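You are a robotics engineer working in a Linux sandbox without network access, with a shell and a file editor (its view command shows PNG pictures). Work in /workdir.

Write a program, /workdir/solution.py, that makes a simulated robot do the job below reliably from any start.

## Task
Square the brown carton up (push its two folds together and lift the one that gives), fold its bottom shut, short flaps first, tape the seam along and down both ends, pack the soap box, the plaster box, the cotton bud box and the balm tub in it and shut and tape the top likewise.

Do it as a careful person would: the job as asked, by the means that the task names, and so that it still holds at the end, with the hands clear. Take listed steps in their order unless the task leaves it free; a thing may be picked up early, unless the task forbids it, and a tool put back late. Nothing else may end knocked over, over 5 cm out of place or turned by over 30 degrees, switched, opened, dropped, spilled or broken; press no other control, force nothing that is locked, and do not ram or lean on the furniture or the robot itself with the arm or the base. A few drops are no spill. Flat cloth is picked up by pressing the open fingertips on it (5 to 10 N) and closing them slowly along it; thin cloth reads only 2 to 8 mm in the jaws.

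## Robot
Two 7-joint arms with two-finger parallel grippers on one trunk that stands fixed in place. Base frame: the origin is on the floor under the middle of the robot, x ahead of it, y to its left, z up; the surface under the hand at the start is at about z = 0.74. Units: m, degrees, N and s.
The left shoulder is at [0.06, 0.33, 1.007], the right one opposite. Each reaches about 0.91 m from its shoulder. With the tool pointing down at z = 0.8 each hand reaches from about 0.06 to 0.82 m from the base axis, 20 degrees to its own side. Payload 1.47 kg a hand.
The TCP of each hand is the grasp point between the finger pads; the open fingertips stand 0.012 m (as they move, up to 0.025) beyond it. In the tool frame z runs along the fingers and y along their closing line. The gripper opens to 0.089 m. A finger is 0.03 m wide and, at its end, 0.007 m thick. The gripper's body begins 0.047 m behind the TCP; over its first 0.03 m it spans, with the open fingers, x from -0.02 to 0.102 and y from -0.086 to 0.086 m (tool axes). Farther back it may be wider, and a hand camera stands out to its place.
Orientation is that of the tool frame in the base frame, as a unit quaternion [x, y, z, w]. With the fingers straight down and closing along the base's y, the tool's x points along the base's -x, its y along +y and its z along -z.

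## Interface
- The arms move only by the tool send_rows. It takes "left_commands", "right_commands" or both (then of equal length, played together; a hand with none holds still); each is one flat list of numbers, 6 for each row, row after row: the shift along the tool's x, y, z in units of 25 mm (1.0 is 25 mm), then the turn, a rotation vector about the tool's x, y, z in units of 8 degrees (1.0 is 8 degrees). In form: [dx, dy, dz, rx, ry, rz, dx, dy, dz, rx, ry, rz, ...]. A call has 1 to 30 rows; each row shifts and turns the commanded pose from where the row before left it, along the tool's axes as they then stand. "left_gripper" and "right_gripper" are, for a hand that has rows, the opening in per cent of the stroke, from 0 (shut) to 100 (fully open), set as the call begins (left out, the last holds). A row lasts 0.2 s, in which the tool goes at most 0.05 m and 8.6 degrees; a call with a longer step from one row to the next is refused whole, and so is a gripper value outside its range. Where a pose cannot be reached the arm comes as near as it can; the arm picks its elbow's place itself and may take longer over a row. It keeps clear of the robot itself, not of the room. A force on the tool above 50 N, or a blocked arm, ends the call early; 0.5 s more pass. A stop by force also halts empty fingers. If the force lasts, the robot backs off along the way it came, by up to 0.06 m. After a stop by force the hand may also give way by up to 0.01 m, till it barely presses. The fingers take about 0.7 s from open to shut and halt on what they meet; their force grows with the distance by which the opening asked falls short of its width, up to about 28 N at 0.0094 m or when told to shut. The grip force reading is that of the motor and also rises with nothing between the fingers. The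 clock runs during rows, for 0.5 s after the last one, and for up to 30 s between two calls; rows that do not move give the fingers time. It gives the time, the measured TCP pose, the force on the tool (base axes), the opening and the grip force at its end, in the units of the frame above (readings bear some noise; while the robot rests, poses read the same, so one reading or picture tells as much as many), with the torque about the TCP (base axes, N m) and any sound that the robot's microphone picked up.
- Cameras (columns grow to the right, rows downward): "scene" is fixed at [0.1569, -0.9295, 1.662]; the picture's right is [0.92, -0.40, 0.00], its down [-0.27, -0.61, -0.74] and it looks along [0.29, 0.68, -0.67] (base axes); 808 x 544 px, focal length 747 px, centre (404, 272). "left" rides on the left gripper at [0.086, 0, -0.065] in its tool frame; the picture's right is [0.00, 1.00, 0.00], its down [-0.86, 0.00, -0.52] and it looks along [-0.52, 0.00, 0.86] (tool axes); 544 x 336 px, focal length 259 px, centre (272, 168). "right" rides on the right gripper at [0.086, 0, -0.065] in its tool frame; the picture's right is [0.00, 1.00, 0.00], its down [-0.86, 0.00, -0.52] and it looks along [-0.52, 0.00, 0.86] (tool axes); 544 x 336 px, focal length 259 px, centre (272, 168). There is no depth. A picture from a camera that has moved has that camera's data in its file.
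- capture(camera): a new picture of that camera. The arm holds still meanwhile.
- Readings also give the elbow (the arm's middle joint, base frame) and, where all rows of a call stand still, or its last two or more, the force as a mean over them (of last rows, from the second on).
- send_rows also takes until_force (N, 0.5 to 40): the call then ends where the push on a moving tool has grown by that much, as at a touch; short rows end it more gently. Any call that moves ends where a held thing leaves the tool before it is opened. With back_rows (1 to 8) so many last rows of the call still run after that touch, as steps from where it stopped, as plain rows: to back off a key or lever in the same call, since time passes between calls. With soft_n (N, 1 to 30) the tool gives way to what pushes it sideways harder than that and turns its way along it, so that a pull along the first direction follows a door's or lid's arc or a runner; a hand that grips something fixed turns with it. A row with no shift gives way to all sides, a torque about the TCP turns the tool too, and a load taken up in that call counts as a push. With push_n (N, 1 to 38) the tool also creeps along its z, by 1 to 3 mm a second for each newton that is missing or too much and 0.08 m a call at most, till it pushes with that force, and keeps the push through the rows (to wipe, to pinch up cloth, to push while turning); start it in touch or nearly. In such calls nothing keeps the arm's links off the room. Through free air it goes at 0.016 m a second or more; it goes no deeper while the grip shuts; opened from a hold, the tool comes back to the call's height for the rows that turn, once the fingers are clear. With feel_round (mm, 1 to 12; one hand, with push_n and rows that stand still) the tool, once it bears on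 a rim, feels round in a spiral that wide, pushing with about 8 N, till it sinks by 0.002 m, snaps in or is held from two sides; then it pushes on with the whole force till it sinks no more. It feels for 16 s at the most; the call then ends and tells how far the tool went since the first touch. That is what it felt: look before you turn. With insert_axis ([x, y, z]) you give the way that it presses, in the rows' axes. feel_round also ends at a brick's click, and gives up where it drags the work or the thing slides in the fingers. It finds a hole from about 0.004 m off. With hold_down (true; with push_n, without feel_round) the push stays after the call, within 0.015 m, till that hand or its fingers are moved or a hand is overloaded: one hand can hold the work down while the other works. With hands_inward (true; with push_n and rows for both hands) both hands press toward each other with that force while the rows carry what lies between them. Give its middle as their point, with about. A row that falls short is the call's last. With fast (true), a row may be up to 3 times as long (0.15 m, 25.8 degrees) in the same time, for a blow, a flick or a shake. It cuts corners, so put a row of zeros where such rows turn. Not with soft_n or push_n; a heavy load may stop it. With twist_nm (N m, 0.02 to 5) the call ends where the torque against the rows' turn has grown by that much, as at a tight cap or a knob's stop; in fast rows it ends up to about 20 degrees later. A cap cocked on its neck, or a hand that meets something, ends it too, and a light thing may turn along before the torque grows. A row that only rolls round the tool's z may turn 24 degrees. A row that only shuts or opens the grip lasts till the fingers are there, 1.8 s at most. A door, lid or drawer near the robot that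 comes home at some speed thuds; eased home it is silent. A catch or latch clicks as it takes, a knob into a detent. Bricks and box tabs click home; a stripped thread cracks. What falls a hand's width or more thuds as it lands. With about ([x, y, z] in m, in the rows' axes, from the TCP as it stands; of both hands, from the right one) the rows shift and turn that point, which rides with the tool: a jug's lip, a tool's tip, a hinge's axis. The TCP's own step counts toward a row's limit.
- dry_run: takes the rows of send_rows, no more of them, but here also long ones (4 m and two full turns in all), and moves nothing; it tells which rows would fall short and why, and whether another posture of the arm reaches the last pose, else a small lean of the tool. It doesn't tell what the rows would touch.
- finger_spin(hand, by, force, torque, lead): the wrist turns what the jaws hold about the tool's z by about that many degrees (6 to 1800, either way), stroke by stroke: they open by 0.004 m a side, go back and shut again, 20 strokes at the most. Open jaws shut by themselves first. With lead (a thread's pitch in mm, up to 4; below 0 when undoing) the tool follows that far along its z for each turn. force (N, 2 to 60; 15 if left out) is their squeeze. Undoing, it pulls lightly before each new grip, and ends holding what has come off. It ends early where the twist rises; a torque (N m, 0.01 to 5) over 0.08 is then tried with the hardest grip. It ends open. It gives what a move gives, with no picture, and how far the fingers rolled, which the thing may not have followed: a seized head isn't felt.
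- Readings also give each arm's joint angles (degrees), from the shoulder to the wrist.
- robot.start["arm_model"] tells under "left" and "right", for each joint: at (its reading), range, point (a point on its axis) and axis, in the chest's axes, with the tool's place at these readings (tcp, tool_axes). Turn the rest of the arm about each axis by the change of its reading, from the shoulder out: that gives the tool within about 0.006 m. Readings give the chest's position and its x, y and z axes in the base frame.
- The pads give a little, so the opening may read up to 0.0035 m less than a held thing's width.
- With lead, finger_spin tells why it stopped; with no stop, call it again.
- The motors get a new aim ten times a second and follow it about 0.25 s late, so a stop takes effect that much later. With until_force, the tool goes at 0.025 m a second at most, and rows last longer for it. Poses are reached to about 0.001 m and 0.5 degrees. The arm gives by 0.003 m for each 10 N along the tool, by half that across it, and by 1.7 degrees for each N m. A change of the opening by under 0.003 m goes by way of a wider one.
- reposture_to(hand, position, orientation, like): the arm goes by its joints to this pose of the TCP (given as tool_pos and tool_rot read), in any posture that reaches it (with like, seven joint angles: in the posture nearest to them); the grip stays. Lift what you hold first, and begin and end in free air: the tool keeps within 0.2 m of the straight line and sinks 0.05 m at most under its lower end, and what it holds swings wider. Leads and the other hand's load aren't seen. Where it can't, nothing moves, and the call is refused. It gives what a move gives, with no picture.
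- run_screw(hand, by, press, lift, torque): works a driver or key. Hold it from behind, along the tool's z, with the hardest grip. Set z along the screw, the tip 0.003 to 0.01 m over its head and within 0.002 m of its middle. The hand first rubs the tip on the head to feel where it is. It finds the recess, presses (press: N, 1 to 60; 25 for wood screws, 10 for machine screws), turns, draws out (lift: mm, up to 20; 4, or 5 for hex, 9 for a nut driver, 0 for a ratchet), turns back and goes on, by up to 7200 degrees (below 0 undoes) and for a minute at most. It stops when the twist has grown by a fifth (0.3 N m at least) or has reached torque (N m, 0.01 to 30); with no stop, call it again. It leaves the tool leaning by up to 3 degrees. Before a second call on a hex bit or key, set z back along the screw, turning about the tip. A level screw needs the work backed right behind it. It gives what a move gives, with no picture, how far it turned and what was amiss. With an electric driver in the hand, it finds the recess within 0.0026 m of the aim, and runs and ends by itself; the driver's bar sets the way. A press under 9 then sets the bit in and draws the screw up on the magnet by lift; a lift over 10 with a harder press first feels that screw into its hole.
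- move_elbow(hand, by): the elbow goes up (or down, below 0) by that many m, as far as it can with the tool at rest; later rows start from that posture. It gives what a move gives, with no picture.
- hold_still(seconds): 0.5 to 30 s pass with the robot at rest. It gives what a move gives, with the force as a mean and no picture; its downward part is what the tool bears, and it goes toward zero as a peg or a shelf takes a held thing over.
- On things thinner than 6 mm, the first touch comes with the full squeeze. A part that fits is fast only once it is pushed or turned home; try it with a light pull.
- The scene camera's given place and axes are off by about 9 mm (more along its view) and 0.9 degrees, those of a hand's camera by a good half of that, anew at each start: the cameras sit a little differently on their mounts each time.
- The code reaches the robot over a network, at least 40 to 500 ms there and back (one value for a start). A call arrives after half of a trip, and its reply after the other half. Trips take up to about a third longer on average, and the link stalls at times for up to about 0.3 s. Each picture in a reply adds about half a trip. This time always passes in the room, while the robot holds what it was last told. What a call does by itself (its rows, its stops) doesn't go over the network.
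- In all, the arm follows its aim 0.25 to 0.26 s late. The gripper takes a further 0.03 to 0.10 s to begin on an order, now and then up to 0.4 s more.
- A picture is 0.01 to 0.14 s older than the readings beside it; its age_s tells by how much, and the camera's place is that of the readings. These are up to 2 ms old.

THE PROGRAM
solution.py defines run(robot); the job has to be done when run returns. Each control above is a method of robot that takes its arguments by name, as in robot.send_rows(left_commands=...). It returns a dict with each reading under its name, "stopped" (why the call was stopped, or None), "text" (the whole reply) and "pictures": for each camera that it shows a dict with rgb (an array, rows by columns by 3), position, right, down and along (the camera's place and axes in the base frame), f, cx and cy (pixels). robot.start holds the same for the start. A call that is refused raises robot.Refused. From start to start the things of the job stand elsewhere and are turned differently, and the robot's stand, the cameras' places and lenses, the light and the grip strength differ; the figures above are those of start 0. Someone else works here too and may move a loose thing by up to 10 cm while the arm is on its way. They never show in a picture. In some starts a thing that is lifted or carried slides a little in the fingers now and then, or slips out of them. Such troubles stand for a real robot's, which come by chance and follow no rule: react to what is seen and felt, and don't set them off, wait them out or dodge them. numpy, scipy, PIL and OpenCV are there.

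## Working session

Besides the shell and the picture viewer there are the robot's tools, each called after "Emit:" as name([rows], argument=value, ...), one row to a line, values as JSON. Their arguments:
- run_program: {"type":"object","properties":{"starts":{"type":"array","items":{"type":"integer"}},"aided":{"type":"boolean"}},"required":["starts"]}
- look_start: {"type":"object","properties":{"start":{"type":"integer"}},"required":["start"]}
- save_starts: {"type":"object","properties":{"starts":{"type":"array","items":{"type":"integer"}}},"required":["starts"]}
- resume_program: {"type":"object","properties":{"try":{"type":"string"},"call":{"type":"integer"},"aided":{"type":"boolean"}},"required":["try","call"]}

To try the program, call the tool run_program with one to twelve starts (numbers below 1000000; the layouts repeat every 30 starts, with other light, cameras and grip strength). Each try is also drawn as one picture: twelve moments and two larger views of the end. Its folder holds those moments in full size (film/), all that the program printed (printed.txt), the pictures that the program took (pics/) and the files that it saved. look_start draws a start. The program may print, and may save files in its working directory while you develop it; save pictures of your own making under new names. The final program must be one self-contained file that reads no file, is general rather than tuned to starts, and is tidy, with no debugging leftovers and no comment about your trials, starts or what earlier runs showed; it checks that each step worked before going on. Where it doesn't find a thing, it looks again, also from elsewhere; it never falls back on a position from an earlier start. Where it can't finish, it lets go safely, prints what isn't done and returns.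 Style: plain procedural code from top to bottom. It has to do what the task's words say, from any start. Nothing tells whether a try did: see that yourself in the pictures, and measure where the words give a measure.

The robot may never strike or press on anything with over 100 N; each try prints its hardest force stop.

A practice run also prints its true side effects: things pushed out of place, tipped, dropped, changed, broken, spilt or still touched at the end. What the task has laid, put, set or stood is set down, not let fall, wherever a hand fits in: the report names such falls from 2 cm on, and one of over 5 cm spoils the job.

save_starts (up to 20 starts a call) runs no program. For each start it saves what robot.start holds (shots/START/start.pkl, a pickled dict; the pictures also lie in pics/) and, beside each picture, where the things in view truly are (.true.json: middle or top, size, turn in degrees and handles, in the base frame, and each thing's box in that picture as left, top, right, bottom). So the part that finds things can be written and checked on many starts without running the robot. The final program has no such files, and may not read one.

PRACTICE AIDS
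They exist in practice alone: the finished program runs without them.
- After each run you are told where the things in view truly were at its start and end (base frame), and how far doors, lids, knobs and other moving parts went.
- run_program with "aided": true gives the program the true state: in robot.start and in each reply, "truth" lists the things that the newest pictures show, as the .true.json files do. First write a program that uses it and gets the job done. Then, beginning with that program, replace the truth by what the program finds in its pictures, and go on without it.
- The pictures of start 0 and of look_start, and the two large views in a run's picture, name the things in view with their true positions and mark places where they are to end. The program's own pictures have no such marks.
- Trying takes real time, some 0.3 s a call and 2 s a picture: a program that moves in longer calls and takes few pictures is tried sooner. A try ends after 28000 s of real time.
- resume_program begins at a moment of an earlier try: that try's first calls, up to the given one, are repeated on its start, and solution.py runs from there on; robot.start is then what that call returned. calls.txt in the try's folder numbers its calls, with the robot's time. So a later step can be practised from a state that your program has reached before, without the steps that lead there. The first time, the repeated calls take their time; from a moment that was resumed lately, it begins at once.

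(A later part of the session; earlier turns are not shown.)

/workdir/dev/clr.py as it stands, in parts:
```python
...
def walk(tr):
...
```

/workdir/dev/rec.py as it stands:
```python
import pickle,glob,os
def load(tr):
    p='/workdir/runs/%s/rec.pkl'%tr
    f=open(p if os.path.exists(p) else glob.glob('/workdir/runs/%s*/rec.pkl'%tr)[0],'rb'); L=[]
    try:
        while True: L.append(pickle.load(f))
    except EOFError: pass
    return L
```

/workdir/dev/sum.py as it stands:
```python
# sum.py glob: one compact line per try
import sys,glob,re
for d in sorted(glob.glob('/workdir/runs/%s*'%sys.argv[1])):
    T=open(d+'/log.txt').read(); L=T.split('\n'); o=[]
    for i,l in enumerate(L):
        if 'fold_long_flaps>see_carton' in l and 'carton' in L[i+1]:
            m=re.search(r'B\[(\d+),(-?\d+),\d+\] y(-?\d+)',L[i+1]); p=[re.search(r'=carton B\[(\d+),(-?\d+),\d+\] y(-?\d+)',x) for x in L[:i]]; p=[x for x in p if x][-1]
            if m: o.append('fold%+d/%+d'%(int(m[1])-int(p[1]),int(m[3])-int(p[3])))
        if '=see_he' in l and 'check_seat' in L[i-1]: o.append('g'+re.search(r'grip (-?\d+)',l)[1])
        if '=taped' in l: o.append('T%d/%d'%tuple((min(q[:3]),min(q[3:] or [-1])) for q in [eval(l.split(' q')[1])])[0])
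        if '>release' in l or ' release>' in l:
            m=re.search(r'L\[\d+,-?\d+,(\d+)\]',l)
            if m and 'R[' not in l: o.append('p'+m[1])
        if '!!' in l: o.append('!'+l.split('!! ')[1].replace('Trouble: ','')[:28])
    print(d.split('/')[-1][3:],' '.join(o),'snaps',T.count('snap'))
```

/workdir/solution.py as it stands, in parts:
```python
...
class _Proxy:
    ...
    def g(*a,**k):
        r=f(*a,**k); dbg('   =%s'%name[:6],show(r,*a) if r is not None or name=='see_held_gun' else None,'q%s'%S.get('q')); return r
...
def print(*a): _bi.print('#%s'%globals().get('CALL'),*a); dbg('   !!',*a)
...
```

Emit:
run_program(starts=[132,133,134,135,136,138,139,140,141,148,149], aided=true)

```text
start 132: the program ran to its end; ended at 962 s after 485 calls; force stops 0; side effects: none; picture: runs/065_start132/film.png
truly, at the start (base frame, m): brown carton middle [0.471, -0.005, 0.742], turned -90.0 degrees; soap box middle [0.424, 0.305, 0.761], turned -90.0 degrees; brown carton inside top [0.426, -0.005, 0.818], turned -90.0 degrees; plaster box middle [0.424, 0.215, 0.759], turned -90.0 degrees; cotton bud box middle [0.546, 0.305, 0.763], turned -90.0 degrees; balm tub middle [0.546, 0.215, 0.762], turned -90.0 degrees; brown carton back wall middle [0.471, -0.155, 0.751], turned to 178.0 degrees (shut 90.0, open 0.0); brown carton back bottom flap middle [0.382, -0.155, 0.751], turned to 0.0 degrees (shut 90.0, open 0.0); brown carton right wall middle [0.471, -0.19, 0.744], turned to 2.0 degrees (shut 90.0, open 0.0); brown carton right bottom flap middle [0.386, -0.19, 0.744], turned to -0.0 degrees (shut 90.0, open 0.0); brown carton back top flap middle [0.56, -0.155, 0.751], turned to 0.0 degrees (shut 90.0, open 0.0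); goods board middle [0.486, 0.26, 0.744], turned -90.0 degrees; brown carton right top flap middle [0.556, -0.19, 0.744], turned to -0.0 degrees (shut 90.0, open 0.0); brown carton front bottom flap middle [0.382, -0.005, 0.742], turned to 0.0 degrees (shut 90.0, open 0.0); brown carton left wall middle [0.471, 0.03, 0.748], turned to 2.0 degrees (shut 90.0, open 0.0); brown carton left bottom flap middle [0.386, 0.03, 0.748], turned to 0.0 degrees (shut 90.0, open 0.0)
truly, at the end (base frame, m): brown carton middle [0.485, -0.092, 0.792], turned -93.0 degrees; brown carton right top flap middle [0.405, -0.162, 0.839], turned to 90.0 degrees (shut 90.0, open 0.0); brown carton left top flap middle [0.412, -0.015, 0.839], turned to 90.0 degrees (shut 90.0, open 0.0); brown carton right wall middle [0.403, -0.201, 0.792], turned to 89.5 degrees (shut 90.0, open 0.0); brown carton left wall middle [0.413, 0.023, 0.792], turned to 89.5 degrees (shut 90.0, open 0.0); brown carton back top flap middle [0.369, -0.088, 0.843], turned to 90.3 degrees (shut 90.0, open 0.0); brown carton front top flap middle [0.447, -0.09, 0.843], turned to 90.3 degrees (shut 90.0, open 0.0); goods board middle [0.486, 0.26, 0.744], turned -90.0 degrees; brown carton back wall middle [0.331, -0.086, 0.792], turned to 90.5 degrees (shut 90.0, open 0.0); red tape gun middle [0.61, -0.425, 0.769], turned 16.0 degrees
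truly, parts that move: brown carton back wall turns from 90 (shut) to 0 (open) degrees: 178 at the start, 45 to 178 on the way, 90.5 at the end; brown carton back bottom flap turns from 90 (shut) to 0 (open) degrees: 0 at the start, -0.8 to 90.3 on the way, 90 at the end; brown carton right wall turns from 90 (shut) to 0 (open) degrees: 2 at the start, 2 to 135 on the way, 89.5 at the end; brown carton right bottom flap turns from 90 (shut) to 0 (open) degrees: -0 at the start, -0 to 141.6 on the way, 89.7 at the end; brown carton back top flap turns from 90 (shut) to 0 (open) degrees: 0 at the start, -3.8 to 90.3 on the way, 90.3 at the end; brown carton right top flap turns from 90 (shut) to 0 (open) degrees: -0 at the start, -0 to 138.2 on the way, 90 at the end; brown carton front bottom flap turns from 90 (shut) to 0 (open) degrees: 0 at the start, -0.8 to 90.3 on the way, 90 at the end; brown carton left wall turns from 90 (shut) to 0 (open) degrees: 2 at the start, 2 to 135 on the way, 89.5 at the end
calls 485

start 133: the program ran to its end; ended at 1104 s after 490 calls; force stops 0; side effects: none; picture: runs/065_start133/film.png
truly, at the start (base frame, m): brown carton middle [0.571, -0.055, 0.742], turned -90.0 degrees; soap box middle [0.524, 0.255, 0.761], turned -90.0 degrees; brown carton inside top [0.526, -0.055, 0.818], turned -90.0 degrees; plaster box middle [0.524, 0.165, 0.759], turned -90.0 degrees; cotton bud box middle [0.646, 0.255, 0.763], turned -90.0 degrees; balm tub middle [0.646, 0.165, 0.762], turned -90.0 degrees; brown carton back bottom flap middle [0.482, -0.205, 0.751], turned to 0.0 degrees (shut 90.0, open 0.0); brown carton front bottom flap middle [0.482, -0.055, 0.742], turned to 0.0 degrees (shut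 90.0, open 0.0); brown carton left bottom flap middle [0.486, -0.02, 0.748], turned to 0.0 degrees (shut 90.0, open 0.0); brown carton right bottom flap middle [0.486, -0.24, 0.744], turned to -0.0 degrees (shut 90.0, open 0.0); brown carton back wall middle [0.571, -0.205, 0.751], turned to 178.0 degrees (shut 90.0, open 0.0); brown carton left wall middle [0.571, -0.02, 0.748], turned to 2.0 degrees (shut 90.0, open 0.0); brown carton right wall middle [0.571, -0.24, 0.744], turned to 2.0 degrees (shut 90.0, open 0.0); brown carton back top flap middle [0.66, -0.205, 0.751], turned to 0.0 degrees (shut 90.0, open 0.0); brown carton front top flap middle [0.66, -0.055, 0.742], turned to 0.0 degrees (shut 90.0, open 0.0); brown carton left top flap middle [0.656, -0.02, 0.748], turned to 0.0 degrees (shut 90.0, open 0.0)
truly, at the end (base frame, m): brown carton middle [0.568, -0.092, 0.792], turned -92.0 degrees; brown carton right top flap middle [0.488, -0.163, 0.839], turned to 90.0 degrees (shut 90.0, open 0.0); brown carton left top flap middle [0.495, -0.016, 0.839], turned to 90.0 degrees (shut 90.0, open 0.0); brown carton right wall middle [0.487, -0.201, 0.792], turned to 89.7 degrees (shut 90.0, open 0.0); brown carton left wall middle [0.496, 0.023, 0.792], turned to 89.7 degrees (shut 90.0, open 0.0); goods board middle [0.586, 0.21, 0.744], turned -90.0 degrees; brown carton back top flap middle [0.453, -0.088, 0.843], turned to 90.3 degrees (shut 90.0, open 0.0); brown carton front top flap middle [0.53, -0.091, 0.843], turned to 90.3 degrees (shut 90.0, open 0.0); brown carton back wall middle [0.415, -0.086, 0.792], turned to 90.3 degrees (shut 90.0, open 0.0); red tape gun middle [0.644, -0.455, 0.769], turned -4.0 degrees
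truly, parts that move: brown carton back bottom flap turns from 90 (shut) to 0 (open) degrees: 0 at the start, 0 to 90.3 on the way, 90 at the end; brown carton front bottom flap turns from 90 (shut) to 0 (open) degrees: 0 at the start, 0 to 90.3 on the way, 90 at the end; brown carton left bottom flap turns from 90 (shut) to 0 (open) degrees: 0 at the start, 0 to 142.5 on the way, 89.7 at the end; brown carton right bottom flap turns from 90 (shut) to 0 (open) degrees: -0 at the start, -0 to 141 on the way, 89.7 at the end; brown carton back wall turns from 90 (shut) to 0 (open) degrees: 178 at the start, 45 to 178 on the way, 90.3 at the end; brown carton left wall turns from 90 (shut) to 0 (open) degrees: 2 at the start, 2 to 135 on the way, 89.7 at the end; brown carton right wall turns from 90 (shut) to 0 (open) degrees: 2 at the start, 2 to 135 on the way, 89.7 at the end; brown carton back top flap turns from 90 (shut) to 0 (open) degrees: 0 at the start, -2.6 to 90.3 on the way, 90.3 at the end
calls 490

start 134: the program ran to its end; ended at 980 s after 486 calls; force stops 0; side effects: none; picture: runs/065_start134/film.png
truly, at the start (base frame, m): brown carton middle [0.471, -0.055, 0.742], turned -90.0 degrees; soap box middle [0.424, 0.255, 0.761], turned -90.0 degrees; brown carton inside top [0.426, -0.055, 0.818], turned -90.0 degrees; plaster box middle [0.424, 0.165, 0.759], turned -90.0 degrees; cotton bud box middle [0.546, 0.255, 0.763], turned -90.0 degrees; balm tub middle [0.546, 0.165, 0.762], turned -90.0 degrees; brown carton back wall middle [0.471, -0.205, 0.751], turned to 178.0 degrees (shut 90.0, open 0.0); brown carton back bottom flap middle [0.382, -0.205, 0.751], turned to 0.0 degrees (shut 90.0, open 0.0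); goods board middle [0.486, 0.21, 0.744], turned -90.0 degrees; brown carton right wall middle [0.471, -0.24, 0.744], turned to 2.0 degrees (shut 90.0, open 0.0); brown carton right bottom flap middle [0.386, -0.24, 0.744], turned to -0.0 degrees (shut 90.0, open 0.0); brown carton front bottom flap middle [0.382, -0.055, 0.742], turned to 0.0 degrees (shut 90.0, open 0.0); brown carton left wall middle [0.471, -0.02, 0.748], turned to 2.0 degrees (shut 90.0, open 0.0); brown carton back top flap middle [0.56, -0.205, 0.751], turned to 0.0 degrees (shut 90.0, open 0.0); brown carton left bottom flap middle [0.386, -0.02, 0.748], turned to 0.0 degrees (shut 90.0, open 0.0); brown carton right top flap middle [0.556, -0.24, 0.744], turned to -0.0 degrees (shut 90.0, open 0.0)
truly, at the end (base frame, m): brown carton middle [0.484, -0.091, 0.792], turned -93.0 degrees; brown carton right top flap middle [0.403, -0.161, 0.839], turned to 90.0 degrees (shut 90.0, open 0.0); brown carton left top flap middle [0.411, -0.014, 0.839], turned to 90.0 degrees (shut 90.0, open 0.0); brown carton right wall middle [0.401, -0.199, 0.792], turned to 89.6 degrees (shut 90.0, open 0.0); brown carton left wall middle [0.413, 0.025, 0.792], turned to 89.6 degrees (shut 90.0, open 0.0); goods board middle [0.486, 0.21, 0.744], turned -90.0 degrees; brown carton back top flap middle [0.368, -0.085, 0.843], turned to 90.3 degrees (shut 90.0, open 0.0); brown carton front top flap middle [0.446, -0.089, 0.843], turned to 90.3 degrees (shut 90.0, open 0.0); red tape gun middle [0.482, -0.448, 0.769], turned -9.0 degrees; brown carton back wall middle [0.33, -0.083, 0.792], turned to 90.4 degrees (shut 90.0, open 0.0)
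truly, parts that move: brown carton back wall turns from 90 (shut) to 0 (open) degrees: 178 at the start, 45 to 178 on the way, 90.4 at the end; brown carton back bottom flap turns from 90 (shut) to 0 (open) degrees: 0 at the start, 0 to 90.3 on the way, 90 at the end; brown carton right wall turns from 90 (shut) to 0 (open) degrees: 2 at the start, 2 to 135 on the way, 89.6 at the end; brown carton right bottom flap turns from 90 (shut) to 0 (open) degrees: -0 at the start, -0 to 142.6 on the way, 89.7 at the end; brown carton front bottom flap turns from 90 (shut) to 0 (open) degrees: 0 at the start, 0 to 90.3 on the way, 90 at the end; brown carton left wall turns from 90 (shut) to 0 (open) degrees: 2 at the start, 2 to 135 on the way, 89.6 at the end; brown carton back top flap turns from 90 (shut) to 0 (open) degrees: 0 at the start, -2.9 to 90.3 on the way, 90.3 at the end; brown carton left bottom flap turns from 90 (shut) to 0 (open) degrees: 0 at the start, 0 to 141.4 on the way, 89.7 at the end
calls 486

start 135: the program ran to its end; ended at 938 s after 490 calls; force stops 0; side effects: none; picture: runs/065_start135/film.png
truly, at the start (base frame, m): brown carton middle [0.471, -0.055, 0.742], turned -90.0 degrees; soap box middle [0.424, 0.255, 0.761], turned -90.0 degrees; brown carton inside top [0.426, -0.055, 0.818], turned -90.0 degrees; plaster box middle [0.424, 0.165, 0.759], turned -90.0 degrees; cotton bud box middle [0.546, 0.255, 0.763], turned -90.0 degrees; balm tub middle [0.546, 0.165, 0.762], turned -90.0 degrees; brown carton back wall middle [0.471, -0.205, 0.751], turned to 178.0 degrees (shut 90.0, open 0.0); brown carton back bottom flap middle [0.382, -0.205, 0.751], turned to 0.0 degrees (shut 90.0, open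 0.0); brown carton right wall middle [0.471, -0.24, 0.744], turned to 2.0 degrees (shut 90.0, open 0.0); brown carton right bottom flap middle [0.386, -0.24, 0.744], turned to -0.0 degrees (shut 90.0, open 0.0); brown carton front bottom flap middle [0.382, -0.055, 0.742], turned to 0.0 degrees (shut 90.0, open 0.0); brown carton back top flap middle [0.56, -0.205, 0.751], turned to 0.0 degrees (shut 90.0, open 0.0); brown carton left wall middle [0.471, -0.02, 0.748], turned to 2.0 degrees (shut 90.0, open 0.0); brown carton left bottom flap middle [0.386, -0.02, 0.748], turned to 0.0 degrees (shut 90.0, open 0.0); brown carton right top flap middle [0.556, -0.24, 0.744], turned to -0.0 degrees (shut 90.0, open 0.0); brown carton front top flap middle [0.56, -0.055, 0.742], turned to 0.0 degrees (shut 90.0, open 0.0)
truly, at the end (base frame, m): brown carton middle [0.488, -0.089, 0.792], turned -90.0 degrees; brown carton right top flap middle [0.411, -0.162, 0.839], turned to 90.0 degrees (shut 90.0, open 0.0); brown carton left top flap middle [0.412, -0.015, 0.839], turned to 90.0 degrees (shut 90.0, open 0.0); brown carton right wall middle [0.411, -0.2, 0.792], turned to 89.9 degrees (shut 90.0, open 0.0); brown carton left wall middle [0.412, 0.024, 0.792], turned to 89.9 degrees (shut 90.0, open 0.0); goods board middle [0.486, 0.21, 0.744], turned -90.0 degrees; brown carton back top flap middle [0.373, -0.088, 0.843], turned to 90.3 degrees (shut 90.0, open 0.0); brown carton front top flap middle [0.45, -0.088, 0.843], turned to 90.3 degrees (shut 90.0, open 0.0); brown carton back wall middle [0.334, -0.088, 0.792], turned to 90.1 degrees (shut 90.0, open 0.0); red tape gun middle [0.569, -0.471, 0.769], turned 2.0 degrees
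truly, parts that move: brown carton back wall turns from 90 (shut) to 0 (open) degrees: 178 at the start, 45 to 178 on the way, 90.1 at the end; brown carton back bottom flap turns from 90 (shut) to 0 (open) degrees: 0 at the start, 0 to 90.3 on the way, 90 at the end; brown carton right wall turns from 90 (shut) to 0 (open) degrees: 2 at the start, 2 to 135 on the way, 89.9 at the end; brown carton right bottom flap turns from 90 (shut) to 0 (open) degrees: -0 at the start, -0 to 143.1 on the way, 89.7 at the end; brown carton front bottom flap turns from 90 (shut) to 0 (open) degrees: 0 at the start, 0 to 90.3 on the way, 90 at the end; brown carton back top flap turns from 90 (shut) to 0 (open) degrees: 0 at the start, -4.3 to 90.3 on the way, 90.3 at the end; brown carton left wall turns from 90 (shut) to 0 (open) degrees: 2 at the start, 2 to 135 on the way, 89.9 at the end; brown carton left bottom flap turns from 90 (shut) to 0 (open) degrees: 0 at the start, 0 to 141.7 on the way, 89.7 at the end
calls 490

start 136: the program ran to its end; ended at 1051 s after 545 calls; force stops 0; side effects: none; picture: runs/065_start136/film.png
truly, at the start (base frame, m): brown carton middle [0.471, -0.055, 0.742], turned -90.0 degrees; soap box middle [0.424, 0.255, 0.761], turned -90.0 degrees; brown carton inside top [0.426, -0.055, 0.818], turned -90.0 degrees; plaster box middle [0.424, 0.165, 0.759], turned -90.0 degrees; cotton bud box middle [0.546, 0.255, 0.763], turned -90.0 degrees; balm tub middle [0.546, 0.165, 0.762], turned -90.0 degrees; brown carton back wall middle [0.471, -0.205, 0.751], turned to 178.0 degrees (shut 90.0, open 0.0); brown carton left wall middle [0.471, -0.02, 0.748], turned to 2.0 degrees (shut 90.0, open 0.0); goods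 board middle [0.486, 0.21, 0.744], turned -90.0 degrees; brown carton front bottom flap middle [0.382, -0.055, 0.742], turned to 0.0 degrees (shut 90.0, open 0.0); brown carton back bottom flap middle [0.382, -0.205, 0.751], turned to 0.0 degrees (shut 90.0, open 0.0); brown carton left bottom flap middle [0.386, -0.02, 0.748], turned to 0.0 degrees (shut 90.0, open 0.0); brown carton front top flap middle [0.56, -0.055, 0.742], turned to 0.0 degrees (shut 90.0, open 0.0); brown carton back top flap middle [0.56, -0.205, 0.751], turned to 0.0 degrees (shut 90.0, open 0.0); brown carton left top flap middle [0.556, -0.02, 0.748], turned to 0.0 degrees (shut 90.0, open 0.0); leaflet middle [0.811, -0.133, 0.873], turned -91.0 degrees
truly, at the end (base frame, m): brown carton middle [0.483, -0.093, 0.792], turned -93.0 degrees; brown carton right top flap middle [0.403, -0.163, 0.839], turned to 90.0 degrees (shut 90.0, open 0.0); brown carton left top flap middle [0.411, -0.016, 0.839], turned to 90.0 degrees (shut 90.0, open 0.0); brown carton right wall middle [0.401, -0.201, 0.792], turned to 89.7 degrees (shut 90.0, open 0.0); brown carton left wall middle [0.412, 0.022, 0.792], turned to 89.7 degrees (shut 90.0, open 0.0); goods board middle [0.486, 0.21, 0.744], turned -90.0 degrees; brown carton back top flap middle [0.368, -0.088, 0.843], turned to 90.3 degrees (shut 90.0, open 0.0); brown carton front top flap middle [0.445, -0.091, 0.843], turned to 90.3 degrees (shut 90.0, open 0.0); brown carton back wall middle [0.33, -0.086, 0.792], turned to 90.3 degrees (shut 90.0, open 0.0); red tape gun middle [0.594, -0.429, 0.769], turned 1.0 degrees
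truly, parts that move: brown carton back wall turns from 90 (shut) to 0 (open) degrees: 178 at the start, 45 to 178 on the way, 90.3 at the end; brown carton left wall turns from 90 (shut) to 0 (open) degrees: 2 at the start, 2 to 135 on the way, 89.7 at the end; brown carton front bottom flap turns from 90 (shut) to 0 (open) degrees: 0 at the start, 0 to 90.3 on the way, 90 at the end; brown carton back bottom flap turns from 90 (shut) to 0 (open) degrees: 0 at the start, 0 to 90.3 on the way, 90 at the end; brown carton left bottom flap turns from 90 (shut) to 0 (open) degrees: 0 at the start, 0 to 141.6 on the way, 89.7 at the end; brown carton front top flap turns from 90 (shut) to 0 (open) degrees: 0 at the start, -2.6 to 90.3 on the way, 90.3 at the end; brown carton back top flap turns from 90 (shut) to 0 (open) degrees: 0 at the start, -3 to 90.3 on the way, 90.3 at the end; brown carton left top flap turns from 90 (shut) to 0 (open) degrees: 0 at the start, 0 to 136.2 on the way, 90 at the end
#116 Trouble: the tape gun does not hang in the fingers as it should
calls 545

start 138: the program ran to its end; ended at 938 s after 482 calls; force stops 0; side effects: none; picture: runs/065_start138/film.png
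truly, at the start (base frame, m): brown carton middle [0.421, -0.055, 0.742], turned -90.0 degrees; soap box middle [0.374, 0.255, 0.761], turned -90.0 degrees; brown carton inside top [0.376, -0.055, 0.818], turned -90.0 degrees; plaster box middle [0.374, 0.165, 0.759], turned -90.0 degrees; cotton bud box middle [0.496, 0.255, 0.763], turned -90.0 degrees; balm tub middle [0.496, 0.165, 0.762], turned -90.0 degrees; brown carton left wall middle [0.421, -0.02, 0.748], turned to 2.0 degrees (shut 90.0, open 0.0); brown carton back wall middle [0.421, -0.205, 0.751], turned to 178.0 degrees (shut 90.0, open 0.0); brown carton front top flap middle [0.51, -0.055, 0.742], turned to 0.0 degrees (shut 90.0, open 0.0); brown carton left top flap middle [0.506, -0.02, 0.748], turned to 0.0 degrees (shut 90.0, open 0.0); brown carton back top flap middle [0.51, -0.205, 0.751], turned to 0.0 degrees (shut 90.0, open 0.0); goods board middle [0.436, 0.21, 0.744], turned -90.0 degrees; brown carton front bottom flap middle [0.332, -0.055, 0.742], turned to 0.0 degrees (shut 90.0, open 0.0); brown carton left bottom flap middle [0.336, -0.02, 0.748], turned to 0.0 degrees (shut 90.0, open 0.0); brown carton back bottom flap middle [0.332, -0.205, 0.751], turned to 0.0 degrees (shut 90.0, open 0.0); leaflet middle [0.778, -0.119, 0.873], turned -98.0 degrees
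truly, at the end (base frame, m): brown carton middle [0.489, -0.09, 0.792], turned -90.0 degrees; brown carton right top flap middle [0.412, -0.164, 0.839], turned to 90.0 degrees (shut 90.0, open 0.0); brown carton left top flap middle [0.412, -0.016, 0.839], turned to 90.0 degrees (shut 90.0, open 0.0); brown carton right wall middle [0.411, -0.202, 0.792], turned to 89.9 degrees (shut 90.0, open 0.0); brown carton left wall middle [0.412, 0.022, 0.792], turned to 89.9 degrees (shut 90.0, open 0.0); goods board middle [0.436, 0.21, 0.744], turned -90.0 degrees; brown carton back top flap middle [0.373, -0.09, 0.843], turned to 90.3 degrees (shut 90.0, open 0.0); brown carton front top flap middle [0.451, -0.09, 0.843], turned to 90.3 degrees (shut 90.0, open 0.0); red tape gun middle [0.521, -0.456, 0.769], turned 4.0 degrees; brown carton back wall middle [0.335, -0.09, 0.792], turned to 90.1 degrees (shut 90.0, open 0.0); leaflet middle [0.778, -0.119, 0.873], turned -98.0 degrees
truly, parts that move: brown carton left wall turns from 90 (shut) to 0 (open) degrees: 2 at the start, 2 to 135 on the way, 89.9 at the end; brown carton back wall turns from 90 (shut) to 0 (open) degrees: 178 at the start, 45 to 178 on the way, 90.1 at the end; brown carton front top flap turns from 90 (shut) to 0 (open) degrees: 0 at the start, -2.4 to 90.3 on the way, 90.3 at the end; brown carton left top flap turns from 90 (shut) to 0 (open) degrees: 0 at the start, 0 to 138.3 on the way, 90 at the end; brown carton back top flap turns from 90 (shut) to 0 (open) degrees: 0 at the start, -2.1 to 90.3 on the way, 90.3 at the end; brown carton front bottom flap turns from 90 (shut) to 0 (open) degrees: 0 at the start, 0 to 90.3 on the way, 90 at the end; brown carton left bottom flap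 turns from 90 (shut) to 0 (open) degrees: 0 at the start, 0 to 141.8 on the way, 89.7 at the end; brown carton back bottom flap turns from 90 (shut) to 0 (open) degrees: 0 at the start, 0 to 90.3 on the way, 90 at the end
calls 482

start 139: the program ran to its end; ended at 1082 s after 487 calls; force stops 0; side effects: none; picture: runs/065_start139/film.png
truly, at the start (base frame, m): brown carton middle [0.421, -0.055, 0.742], turned -90.0 degrees; soap box middle [0.374, 0.255, 0.761], turned -90.0 degrees; brown carton inside top [0.376, -0.055, 0.818], turned -90.0 degrees; plaster box middle [0.374, 0.165, 0.759], turned -90.0 degrees; cotton bud box middle [0.496, 0.255, 0.763], turned -90.0 degrees; balm tub middle [0.496, 0.165, 0.762], turned -90.0 degrees; goods board middle [0.436, 0.21, 0.744], turned -90.0 degrees; brown carton left top flap middle [0.506, -0.02, 0.748], turned to 0.0 degrees (shut 90.0, open 0.0); brown carton front top flap middle [0.51, -0.055, 0.742], turned to 0.0 degrees (shut 90.0, open 0.0); brown carton left wall middle [0.421, -0.02, 0.748], turned to 2.0 degrees (shut 90.0, open 0.0); brown carton back top flap middle [0.51, -0.205, 0.751], turned to 0.0 degrees (shut 90.0, open 0.0); brown carton back wall middle [0.421, -0.205, 0.751], turned to 178.0 degrees (shut 90.0, open 0.0); brown carton left bottom flap middle [0.336, -0.02, 0.748], turned to 0.0 degrees (shut 90.0, open 0.0); brown carton right top flap middle [0.506, -0.24, 0.744], turned to -0.0 degrees (shut 90.0, open 0.0); brown carton front bottom flap middle [0.332, -0.055, 0.742], turned to 0.0 degrees (shut 90.0, open 0.0); brown carton right wall middle [0.421, -0.24, 0.744], turned to 2.0 degrees (shut 90.0, open 0.0)
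truly, at the end (base frame, m): brown carton middle [0.482, -0.089, 0.792], turned -90.0 degrees; brown carton right top flap middle [0.405, -0.162, 0.839], turned to 90.0 degrees (shut 90.0, open 0.0); brown carton left top flap middle [0.406, -0.015, 0.839], turned to 90.0 degrees (shut 90.0, open 0.0); brown carton right wall middle [0.405, -0.2, 0.792], turned to 89.7 degrees (shut 90.0, open 0.0); brown carton left wall middle [0.406, 0.023, 0.792], turned to 89.7 degrees (shut 90.0, open 0.0); goods board middle [0.436, 0.21, 0.744], turned -90.0 degrees; red tape gun middle [0.423, -0.458, 0.769], turned 0.0 degrees; brown carton back top flap middle [0.367, -0.089, 0.843], turned to 90.3 degrees (shut 90.0, open 0.0); brown carton front top flap middle [0.444, -0.089, 0.843], turned to 90.3 degrees (shut 90.0, open 0.0); brown carton back wall middle [0.329, -0.088, 0.792], turned to 90.3 degrees (shut 90.0, open 0.0); leaflet middle [0.764, -0.199, 0.873], turned -97.0 degrees
truly, parts that move: brown carton left top flap turns from 90 (shut) to 0 (open) degrees: 0 at the start, 0 to 137.5 on the way, 90 at the end; brown carton front top flap turns from 90 (shut) to 0 (open) degrees: 0 at the start, -3.2 to 90.3 on the way, 90.3 at the end; brown carton left wall turns from 90 (shut) to 0 (open) degrees: 2 at the start, 2 to 135 on the way, 89.7 at the end; brown carton back top flap turns from 90 (shut) to 0 (open) degrees: 0 at the start, -3.5 to 90.3 on the way, 90.3 at the end; brown carton back wall turns from 90 (shut) to 0 (open) degrees: 178 at the start, 45 to 178 on the way, 90.3 at the end; brown carton left bottom flap turns from 90 (shut) to 0 (open) degrees: 0 at the start, 0 to 141.9 on the way, 89.7 at the end; brown carton right top flap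 turns from 90 (shut) to 0 (open) degrees: -0 at the start, -0 to 137.4 on the way, 90 at the end; brown carton front bottom flap turns from 90 (shut) to 0 (open) degrees: 0 at the start, 0 to 90.3 on the way, 90 at the end
calls 487

start 140: the program ran to its end; ended at 1033 s after 485 calls; force stops 0; side effects: none; picture: runs/065_start140/film.png
truly, at the start (base frame, m): brown carton middle [0.571, -0.055, 0.742], turned -90.0 degrees; soap box middle [0.581, 0.265, 0.761], turned 3.0 degrees; brown carton inside top [0.526, -0.055, 0.818], turned -90.0 degrees; plaster box middle [0.671, 0.271, 0.759], turned 3.0 degrees; cotton bud box middle [0.574, 0.387, 0.763], turned 3.0 degrees; balm tub middle [0.664, 0.392, 0.762], turned 3.0 degrees; brown carton front bottom flap middle [0.482, -0.055, 0.742], turned to 0.0 degrees (shut 90.0, open 0.0); brown carton left bottom flap middle [0.486, -0.02, 0.748], turned to 0.0 degrees (shut 90.0, open 0.0); brown carton back bottom flap middle [0.482, -0.205, 0.751], turned to 0.0 degrees (shut 90.0, open 0.0); brown carton left wall middle [0.571, -0.02, 0.748], turned to 2.0 degrees (shut 90.0, open 0.0); brown carton back wall middle [0.571, -0.205, 0.751], turned to 178.0 degrees (shut 90.0, open 0.0); brown carton left top flap middle [0.656, -0.02, 0.748], turned to 0.0 degrees (shut 90.0, open 0.0); brown carton front top flap middle [0.66, -0.055, 0.742], turned to 0.0 degrees (shut 90.0, open 0.0); brown carton back top flap middle [0.66, -0.205, 0.751], turned to 0.0 degrees (shut 90.0, open 0.0); goods board middle [0.622, 0.33, 0.744], turned 3.0 degrees
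truly, at the end (base frame, m): brown carton middle [0.562, -0.091, 0.792], turned -91.0 degrees; brown carton right top flap middle [0.483, -0.163, 0.839], turned to 90.0 degrees (shut 90.0, open 0.0); brown carton left top flap middle [0.487, -0.015, 0.839], turned to 90.0 degrees (shut 90.0, open 0.0); brown carton right wall middle [0.482, -0.201, 0.792], turned to 89.8 degrees (shut 90.0, open 0.0); brown carton left wall middle [0.488, 0.023, 0.792], turned to 89.8 degrees (shut 90.0, open 0.0); brown carton back top flap middle [0.447, -0.088, 0.843], turned to 90.3 degrees (shut 90.0, open 0.0); brown carton front top flap middle [0.524, -0.09, 0.843], turned to 90.3 degrees (shut 90.0, open 0.0); red tape gun middle [0.57, -0.472, 0.769], turned 5.0 degrees; brown carton back wall middle [0.409, -0.087, 0.792], turned to 90.2 degrees (shut 90.0, open 0.0); goods board middle [0.622, 0.33, 0.744], turned 3.0 degrees
truly, parts that move: brown carton front bottom flap turns from 90 (shut) to 0 (open) degrees: 0 at the start, 0 to 90.3 on the way, 90 at the end; brown carton left bottom flap turns from 90 (shut) to 0 (open) degrees: 0 at the start, 0 to 141.4 on the way, 89.7 at the end; brown carton back bottom flap turns from 90 (shut) to 0 (open) degrees: 0 at the start, 0 to 90.3 on the way, 90 at the end; brown carton left wall turns from 90 (shut) to 0 (open) degrees: 2 at the start, 2 to 135 on the way, 89.8 at the end; brown carton back wall turns from 90 (shut) to 0 (open) degrees: 178 at the start, 45 to 178 on the way, 90.2 at the end; brown carton left top flap turns from 90 (shut) to 0 (open) degrees: 0 at the start, 0 to 138.1 on the way, 90 at the end; brown carton front top flap turns from 90 (shut) to 0 (open) degrees: 0 at the start, -2.6 to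 90.3 on the way, 90.3 at the end; brown carton back top flap turns from 90 (shut) to 0 (open) degrees: 0 at the start, -2.8 to 90.3 on the way, 90.3 at the end
calls 485

start 141: the program ran to its end; ended at 968 s after 509 calls; force stops 0; side effects: none; picture: runs/065_start141/film.png
truly, at the start (base frame, m): brown carton middle [0.471, -0.055, 0.742], turned -90.0 degrees; soap box middle [0.418, 0.262, 0.761], turned -88.0 degrees; brown carton inside top [0.426, -0.055, 0.818], turned -90.0 degrees; plaster box middle [0.422, 0.172, 0.759], turned -88.0 degrees; cotton bud box middle [0.54, 0.266, 0.763], turned -88.0 degrees; balm tub middle [0.544, 0.177, 0.762], turned -88.0 degrees; goods board middle [0.482, 0.219, 0.744], turned -88.0 degrees; brown carton back wall middle [0.471, -0.205, 0.751], turned to 178.0 degrees (shut 90.0, open 0.0); brown carton back bottom flap middle [0.382, -0.205, 0.751], turned to 0.0 degrees (shut 90.0, open 0.0); brown carton back top flap middle [0.56, -0.205, 0.751], turned to 0.0 degrees (shut 90.0, open 0.0); brown carton front bottom flap middle [0.382, -0.055, 0.742], turned to 0.0 degrees (shut 90.0, open 0.0); brown carton left wall middle [0.471, -0.02, 0.748], turned to 2.0 degrees (shut 90.0, open 0.0); brown carton left bottom flap middle [0.386, -0.02, 0.748], turned to 0.0 degrees (shut 90.0, open 0.0); brown carton front top flap middle [0.56, -0.055, 0.742], turned to 0.0 degrees (shut 90.0, open 0.0); brown carton left top flap middle [0.556, -0.02, 0.748], turned to 0.0 degrees (shut 90.0, open 0.0); leaflet middle [0.799, -0.134, 0.873], turned -85.0 degrees
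truly, at the end (base frame, m): brown carton middle [0.486, -0.088, 0.792], turned -89.0 degrees; brown carton right top flap middle [0.41, -0.163, 0.839], turned to 90.0 degrees (shut 90.0, open 0.0); brown carton left top flap middle [0.409, -0.016, 0.839], turned to 90.0 degrees (shut 90.0, open 0.0); brown carton right wall middle [0.411, -0.201, 0.792], turned to 89.8 degrees (shut 90.0, open 0.0); brown carton left wall middle [0.408, 0.022, 0.792], turned to 89.8 degrees (shut 90.0, open 0.0); goods board middle [0.482, 0.219, 0.744], turned -88.0 degrees; brown carton back top flap middle [0.371, -0.09, 0.843], turned to 90.3 degrees (shut 90.0, open 0.0); brown carton front top flap middle [0.448, -0.089, 0.843], turned to 90.3 degrees (shut 90.0, open 0.0); brown carton back wall middle [0.333, -0.091, 0.792], turned to 90.2 degrees (shut 90.0, open 0.0); red tape gun middle [0.568, -0.489, 0.769], turned 16.0 degrees; leaflet middle [0.799, -0.134, 0.873], turned -85.0 degrees
truly, parts that move: brown carton back wall turns from 90 (shut) to 0 (open) degrees: 178 at the start, 45 to 178 on the way, 90.2 at the end; brown carton back bottom flap turns from 90 (shut) to 0 (open) degrees: 0 at the start, 0 to 90.3 on the way, 90 at the end; brown carton back top flap turns from 90 (shut) to 0 (open) degrees: 0 at the start, -3.8 to 90.3 on the way, 90.3 at the end; brown carton front bottom flap turns from 90 (shut) to 0 (open) degrees: 0 at the start, 0 to 90.3 on the way, 90 at the end; brown carton left wall turns from 90 (shut) to 0 (open) degrees: 2 at the start, 2 to 135 on the way, 89.8 at the end; brown carton left bottom flap turns from 90 (shut) to 0 (open) degrees: 0 at the start, 0 to 141.3 on the way, 89.7 at the end; brown carton front top flap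 turns from 90 (shut) to 0 (open) degrees: 0 at the start, -2.6 to 90.3 on the way, 90.3 at the end; brown carton left top flap turns from 90 (shut) to 0 (open) degrees: 0 at the start, 0 to 138.5 on the way, 90 at the end
#301 Trouble: the fingers did not get the cotton bud box
calls 509

start 148: the program ran to its end; ended at 975 s after 483 calls; force stops 0; side effects: none; picture: runs/065_start148/film.png
truly, at the start (base frame, m): brown carton middle [0.421, -0.005, 0.742], turned -90.0 degrees; soap box middle [0.52, 0.339, 0.761], turned 68.0 degrees; brown carton inside top [0.376, -0.005, 0.818], turned -90.0 degrees; plaster box middle [0.553, 0.423, 0.759], turned 68.0 degrees; cotton bud box middle [0.407, 0.384, 0.763], turned 68.0 degrees; balm tub middle [0.44, 0.468, 0.762], turned 68.0 degrees; brown carton left wall middle [0.421, 0.03, 0.748], turned to 2.0 degrees (shut 90.0, open 0.0); brown carton left top flap middle [0.506, 0.03, 0.748], turned to 0.0 degrees (shut 90.0, open 0.0); brown carton front top flap middle [0.51, -0.005, 0.742], turned to 0.0 degrees (shut 90.0, open 0.0); brown carton left bottom flap middle [0.336, 0.03, 0.748], turned to 0.0 degrees (shut 90.0, open 0.0); brown carton front bottom flap middle [0.332, -0.005, 0.742], turned to 0.0 degrees (shut 90.0, open 0.0); leaflet middle [0.711, -0.072, 0.873], turned -88.0 degrees; brown carton back wall middle [0.421, -0.155, 0.751], turned to 178.0 degrees (shut 90.0, open 0.0); brown carton back top flap middle [0.51, -0.155, 0.751], turned to 0.0 degrees (shut 90.0, open 0.0); goods board middle [0.479, 0.404, 0.744], turned 68.0 degrees; brown carton back bottom flap middle [0.332, -0.155, 0.751], turned to 0.0 degrees (shut 90.0, open 0.0)
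truly, at the end (base frame, m): brown carton middle [0.483, -0.091, 0.792], turned -91.0 degrees; brown carton right top flap middle [0.405, -0.163, 0.839], turned to 90.0 degrees (shut 90.0, open 0.0); brown carton left top flap middle [0.408, -0.016, 0.839], turned to 90.0 degrees (shut 90.0, open 0.0); brown carton right wall middle [0.404, -0.202, 0.792], turned to 89.7 degrees (shut 90.0, open 0.0); brown carton left wall middle [0.408, 0.022, 0.792], turned to 89.7 degrees (shut 90.0, open 0.0); red tape gun middle [0.488, -0.407, 0.769], turned 10.0 degrees; brown carton back top flap middle [0.368, -0.089, 0.843], turned to 90.3 degrees (shut 90.0, open 0.0); brown carton front top flap middle [0.445, -0.09, 0.843], turned to 90.3 degrees (shut 90.0, open 0.0); brown carton back wall middle [0.33, -0.089, 0.792], turned to 90.3 degrees (shut 90.0, open 0.0); goods board middle [0.479, 0.404, 0.744], turned 68.0 degrees; leaflet middle [0.711, -0.072, 0.873], turned -88.0 degrees
truly, parts that move: brown carton left wall turns from 90 (shut) to 0 (open) degrees: 2 at the start, 2 to 135 on the way, 89.7 at the end; brown carton left top flap turns from 90 (shut) to 0 (open) degrees: 0 at the start, 0 to 137.4 on the way, 90 at the end; brown carton front top flap turns from 90 (shut) to 0 (open) degrees: 0 at the start, -2.5 to 90.3 on the way, 90.3 at the end; brown carton left bottom flap turns from 90 (shut) to 0 (open) degrees: 0 at the start, 0 to 141.3 on the way, 89.7 at the end; brown carton front bottom flap turns from 90 (shut) to 0 (open) degrees: 0 at the start, -1.5 to 90.3 on the way, 90 at the end; brown carton back wall turns from 90 (shut) to 0 (open) degrees: 178 at the start, 45 to 178 on the way, 90.3 at the end; brown carton back top flap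 turns from 90 (shut) to 0 (open) degrees: 0 at the start, -4.4 to 90.3 on the way, 90.3 at the end; brown carton back bottom flap turns from 90 (shut) to 0 (open) degrees: 0 at the start, -1.5 to 90.3 on the way, 90 at the end
calls 483

start 149: the program ran to its end; ended at 1048 s after 547 calls; force stops 0; side effects: none; picture: runs/065_start149/film.png
truly, at the start (base frame, m): brown carton middle [0.521, -0.005, 0.742], turned -90.0 degrees; soap box middle [0.573, 0.305, 0.761], turned 82.0 degrees; brown carton inside top [0.476, -0.005, 0.818], turned -90.0 degrees; plaster box middle [0.585, 0.394, 0.759], turned 82.0 degrees; cotton bud box middle [0.452, 0.322, 0.763], turned 82.0 degrees; balm tub middle [0.464, 0.411, 0.762], turned 82.0 degrees; brown carton left wall middle [0.521, 0.03, 0.748], turned to 2.0 degrees (shut 90.0, open 0.0); brown carton left top flap middle [0.606, 0.03, 0.748], turned to 0.0 degrees (shut 90.0, open 0.0); brown carton front top flap middle [0.61, -0.005, 0.742], turned to 0.0 degrees (shut 90.0, open 0.0); brown carton left bottom flap middle [0.436, 0.03, 0.748], turned to 0.0 degrees (shut 90.0, open 0.0); brown carton front bottom flap middle [0.432, -0.005, 0.742], turned to 0.0 degrees (shut 90.0, open 0.0); brown carton back wall middle [0.521, -0.155, 0.751], turned to 178.0 degrees (shut 90.0, open 0.0); brown carton back top flap middle [0.61, -0.155, 0.751], turned to 0.0 degrees (shut 90.0, open 0.0); brown carton back bottom flap middle [0.432, -0.155, 0.751], turned to 0.0 degrees (shut 90.0, open 0.0); goods board middle [0.517, 0.358, 0.744], turned 82.0 degrees; brown carton right wall middle [0.521, -0.19, 0.744], turned to 2.0 degrees (shut 90.0, open 0.0)
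truly, at the end (base frame, m): brown carton middle [0.506, -0.086, 0.792], turned -90.0 degrees; brown carton left top flap middle [0.43, -0.013, 0.839], turned to 90.0 degrees (shut 90.0, open 0.0); brown carton right top flap middle [0.429, -0.16, 0.839], turned to 90.0 degrees (shut 90.0, open 0.0); brown carton left wall middle [0.43, 0.026, 0.792], turned to 89.6 degrees (shut 90.0, open 0.0); brown carton right wall middle [0.429, -0.198, 0.792], turned to 89.6 degrees (shut 90.0, open 0.0); brown carton front top flap middle [0.468, -0.086, 0.843], turned to 90.3 degrees (shut 90.0, open 0.0); brown carton back top flap middle [0.391, -0.086, 0.843], turned to 90.3 degrees (shut 90.0, open 0.0); red tape gun middle [0.548, -0.42, 0.769], turned 13.0 degrees; brown carton back wall middle [0.353, -0.086, 0.792], turned to 90.4 degrees (shut 90.0, open 0.0); goods board middle [0.517, 0.358, 0.744], turned 82.0 degrees
truly, parts that move: brown carton left wall turns from 90 (shut) to 0 (open) degrees: 2 at the start, 2 to 135 on the way, 89.6 at the end; brown carton left top flap turns from 90 (shut) to 0 (open) degrees: 0 at the start, 0 to 136 on the way, 90 at the end; brown carton front top flap turns from 90 (shut) to 0 (open) degrees: 0 at the start, -3.1 to 90.3 on the way, 90.3 at the end; brown carton left bottom flap turns from 90 (shut) to 0 (open) degrees: 0 at the start, 0 to 142.2 on the way, 89.7 at the end; brown carton front bottom flap turns from 90 (shut) to 0 (open) degrees: 0 at the start, 0 to 90.3 on the way, 90 at the end; brown carton back wall turns from 90 (shut) to 0 (open) degrees: 178 at the start, 45 to 178 on the way, 90.4 at the end; brown carton back top flap turns from 90 (shut) to 0 (open) degrees: 0 at the start, -2.4 to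 90.3 on the way, 90.3 at the end; brown carton back bottom flap turns from 90 (shut) to 0 (open) degrees: 0 at the start, 0 to 90.3 on the way, 90 at the end
#240 Trouble: a thing slipped out of the left hand
#505 Trouble: a thing slipped out of the right hand
calls 547
```

```bash
cd /workdir; python dev/sum.py 065; python dev/ends.py 065; ls runs/065_start132; cat dev/ends.py
```

```text
_start132 fold+10/-7 g-92 g-91 T29/9 T18/9 p785 p785 p786 p784 fold-2/-1 g-93 g-91 T12/10 T9/7 snaps 5
_start133 fold+8/-7 g-98 g-94 T35/7 T18/14 p783 p787 p787 p783 fold+1/-1 g-98 g-93 T16/7 T11/7 snaps 3
_start134 fold+9/-5 g-97 g-93 T29/8 T14/10 p784 p786 p783 p784 fold-3/-1 g-98 g-95 T10/7 T7/10 snaps 5
_start135 fold+10/-6 g-92 g-94 T35/8 T16/11 p793 p786 p786 p784 fold+1/+0 g-94 g-91 T14/8 T10/10 snaps 7
_start136 fold+8/-5 g-97 g-97 !the tape gun does not hang i fold+5/+0 g-99 g-98 T36/7 T18/19 p786 p787 p785 p790 fold-3/+1 g-97 g-95 T17/8 T13/7 snaps 5
_start138 fold+3/-3 g-96 g-94 T32/8 T11/7 p786 p783 p784 p781 fold+2/+1 g-95 g-95 T11/7 T7/7 snaps 5
_start139 fold+9/-6 g-100 g-98 T36/6 T16/12 p786 p784 p785 p785 fold-2/+1 g-97 g-97 T15/6 T11/6 snaps 5
_start140 fold+6/-5 g-98 g-93 T27/11 T19/9 p786 p787 p784 p784 fold-1/+1 g-95 g-99 T12/12 T11/10 snaps 7
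_start141 fold+9/-6 g-107 g-107 T34/9 T14/10 p785 p786 !the fingers did not get the  p789 p784 fold+1/+1 g-107 g-104 T14/10 T8/10 snaps 4
_start148 fold+9/-5 g-96 g-96 T39/13 T18/27 p786 p786 p786 p783 fold-1/+0 g-98 g-97 T20/7 T12/11 snaps 3
_start149 fold+6/-6 g-98 g-96 T30/13 T25/12 !a thing slipped out of the l p785 p790 p786 p784 fold-4/+0 g-96 g-94 !a thing slipped out of the r T14/9 T17/9 snaps 4
calls.txt
film
film.png
log.txt
pics
printed.txt
rec.pkl
solution.py
# ends.py run: the last two hand pictures of the carton's ends, after each taping
import sys,glob; sys.path.insert(0,'/workdir/dev')
from rec import load
from PIL import Image, ImageDraw
import numpy as np
rows=[]
for d in sorted(glob.glob('/workdir/runs/%s*'%sys.argv[1])):
    L=load(d.split('/')[-1]); P=[e[2]['pictures'][e[1]['camera']]['rgb'] for e in L[1:] if e[0]=='capture' and any(f[0]=='shut_and_tape' for f in e[3]) and not any(f[0].startswith(('fold','take','tape','return')) for f in e[3])]
    if P: rows.append((d.split('start')[-1],P[-4:]))
M=Image.new('RGB',(8*160,((len(rows)+1)//2)*130))
for j,(n,P) in enumerate(rows):
    for i,p in enumerate(P):
        p=p[20:240,137:407].astype(float); im=Image.fromarray(np.clip(p*230/np.percentile(p,90),0,255).astype(np.uint8)).resize((160,130),Image.LANCZOS); ImageDraw.Draw(im).text((2,2),n+'.%d'%i,fill=(0,0,255)); M.paste(im,((j%2*4+i)*160,j//2*130))
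M.save('/workdir/tmp/m.png')
```

View /workdir/tmp/m.png

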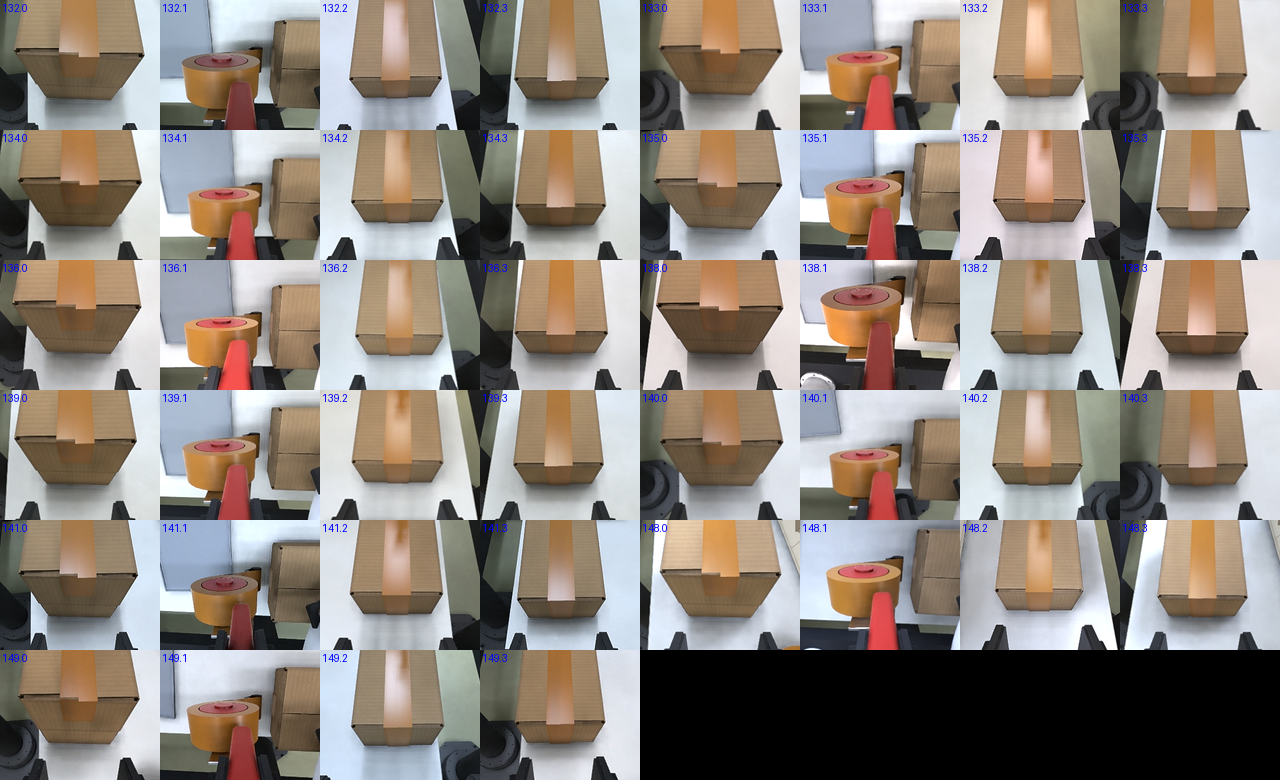

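```bash
cd /workdir; cp -r src old/src_065
cat > dev/final.sh <<'E'
#!/bin/bash
cd /workdir
cat src/a_base.py src/b_see.py src/c_steps.py src/d_mend.py | grep -v "S\['q'\]" | python -c "
import sys,re
s=sys.stdin.read()
s=re.sub(r'\n+(# -{20,})',r'\n\n\n\1',s)
open('solution.py','w').write(s.rstrip()+'\n')"
python -m py_compile solution.py
python - <<'P'
import ast,re
s=open('/workdir/solution.py').read(); t=ast.parse(s)
names=[n.name for n in t.body if isinstance(n,(ast.FunctionDef,ast.ClassDef))]+[x.id for n in t.body if isinstance(n,ast.Assign) for a in n.targets for x in ast.walk(a) if isinstance(x,ast.Name)]+[a.asname or a.name for n in t.body if isinstance(n,(ast.Import,ast.ImportFrom)) for a in n.names]
print('unused:',[n for n in names if len(re.findall(r'\b'+n+r'\b',s))<2])
for f in t.body:
    if isinstance(f,ast.FunctionDef):
        st={x.id for x in ast.walk(f) if isinstance(x,ast.Name) and isinstance(x.ctx,ast.Store)}|{a.arg for g in ast.walk(f) if isinstance(g,(ast.FunctionDef,ast.Lambda)) for a in g.args.args}; ld={x.id for x in ast.walk(f) if isinstance(x,ast.Name) and isinstance(x.ctx,ast.Load)}
        if st-ld-{'_'}: print(f.name,st-ld-{'_'})
L=s.split('\n'); print(len(L),'lines, longest',max(map(len,L)),'over 140:',sum(len(l)>140 for l in L))
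P
E
bash dev/final.sh
```

```text
unused: []
reach_in {'fingers'}
1507 lines, longest 156 over 140: 8
```

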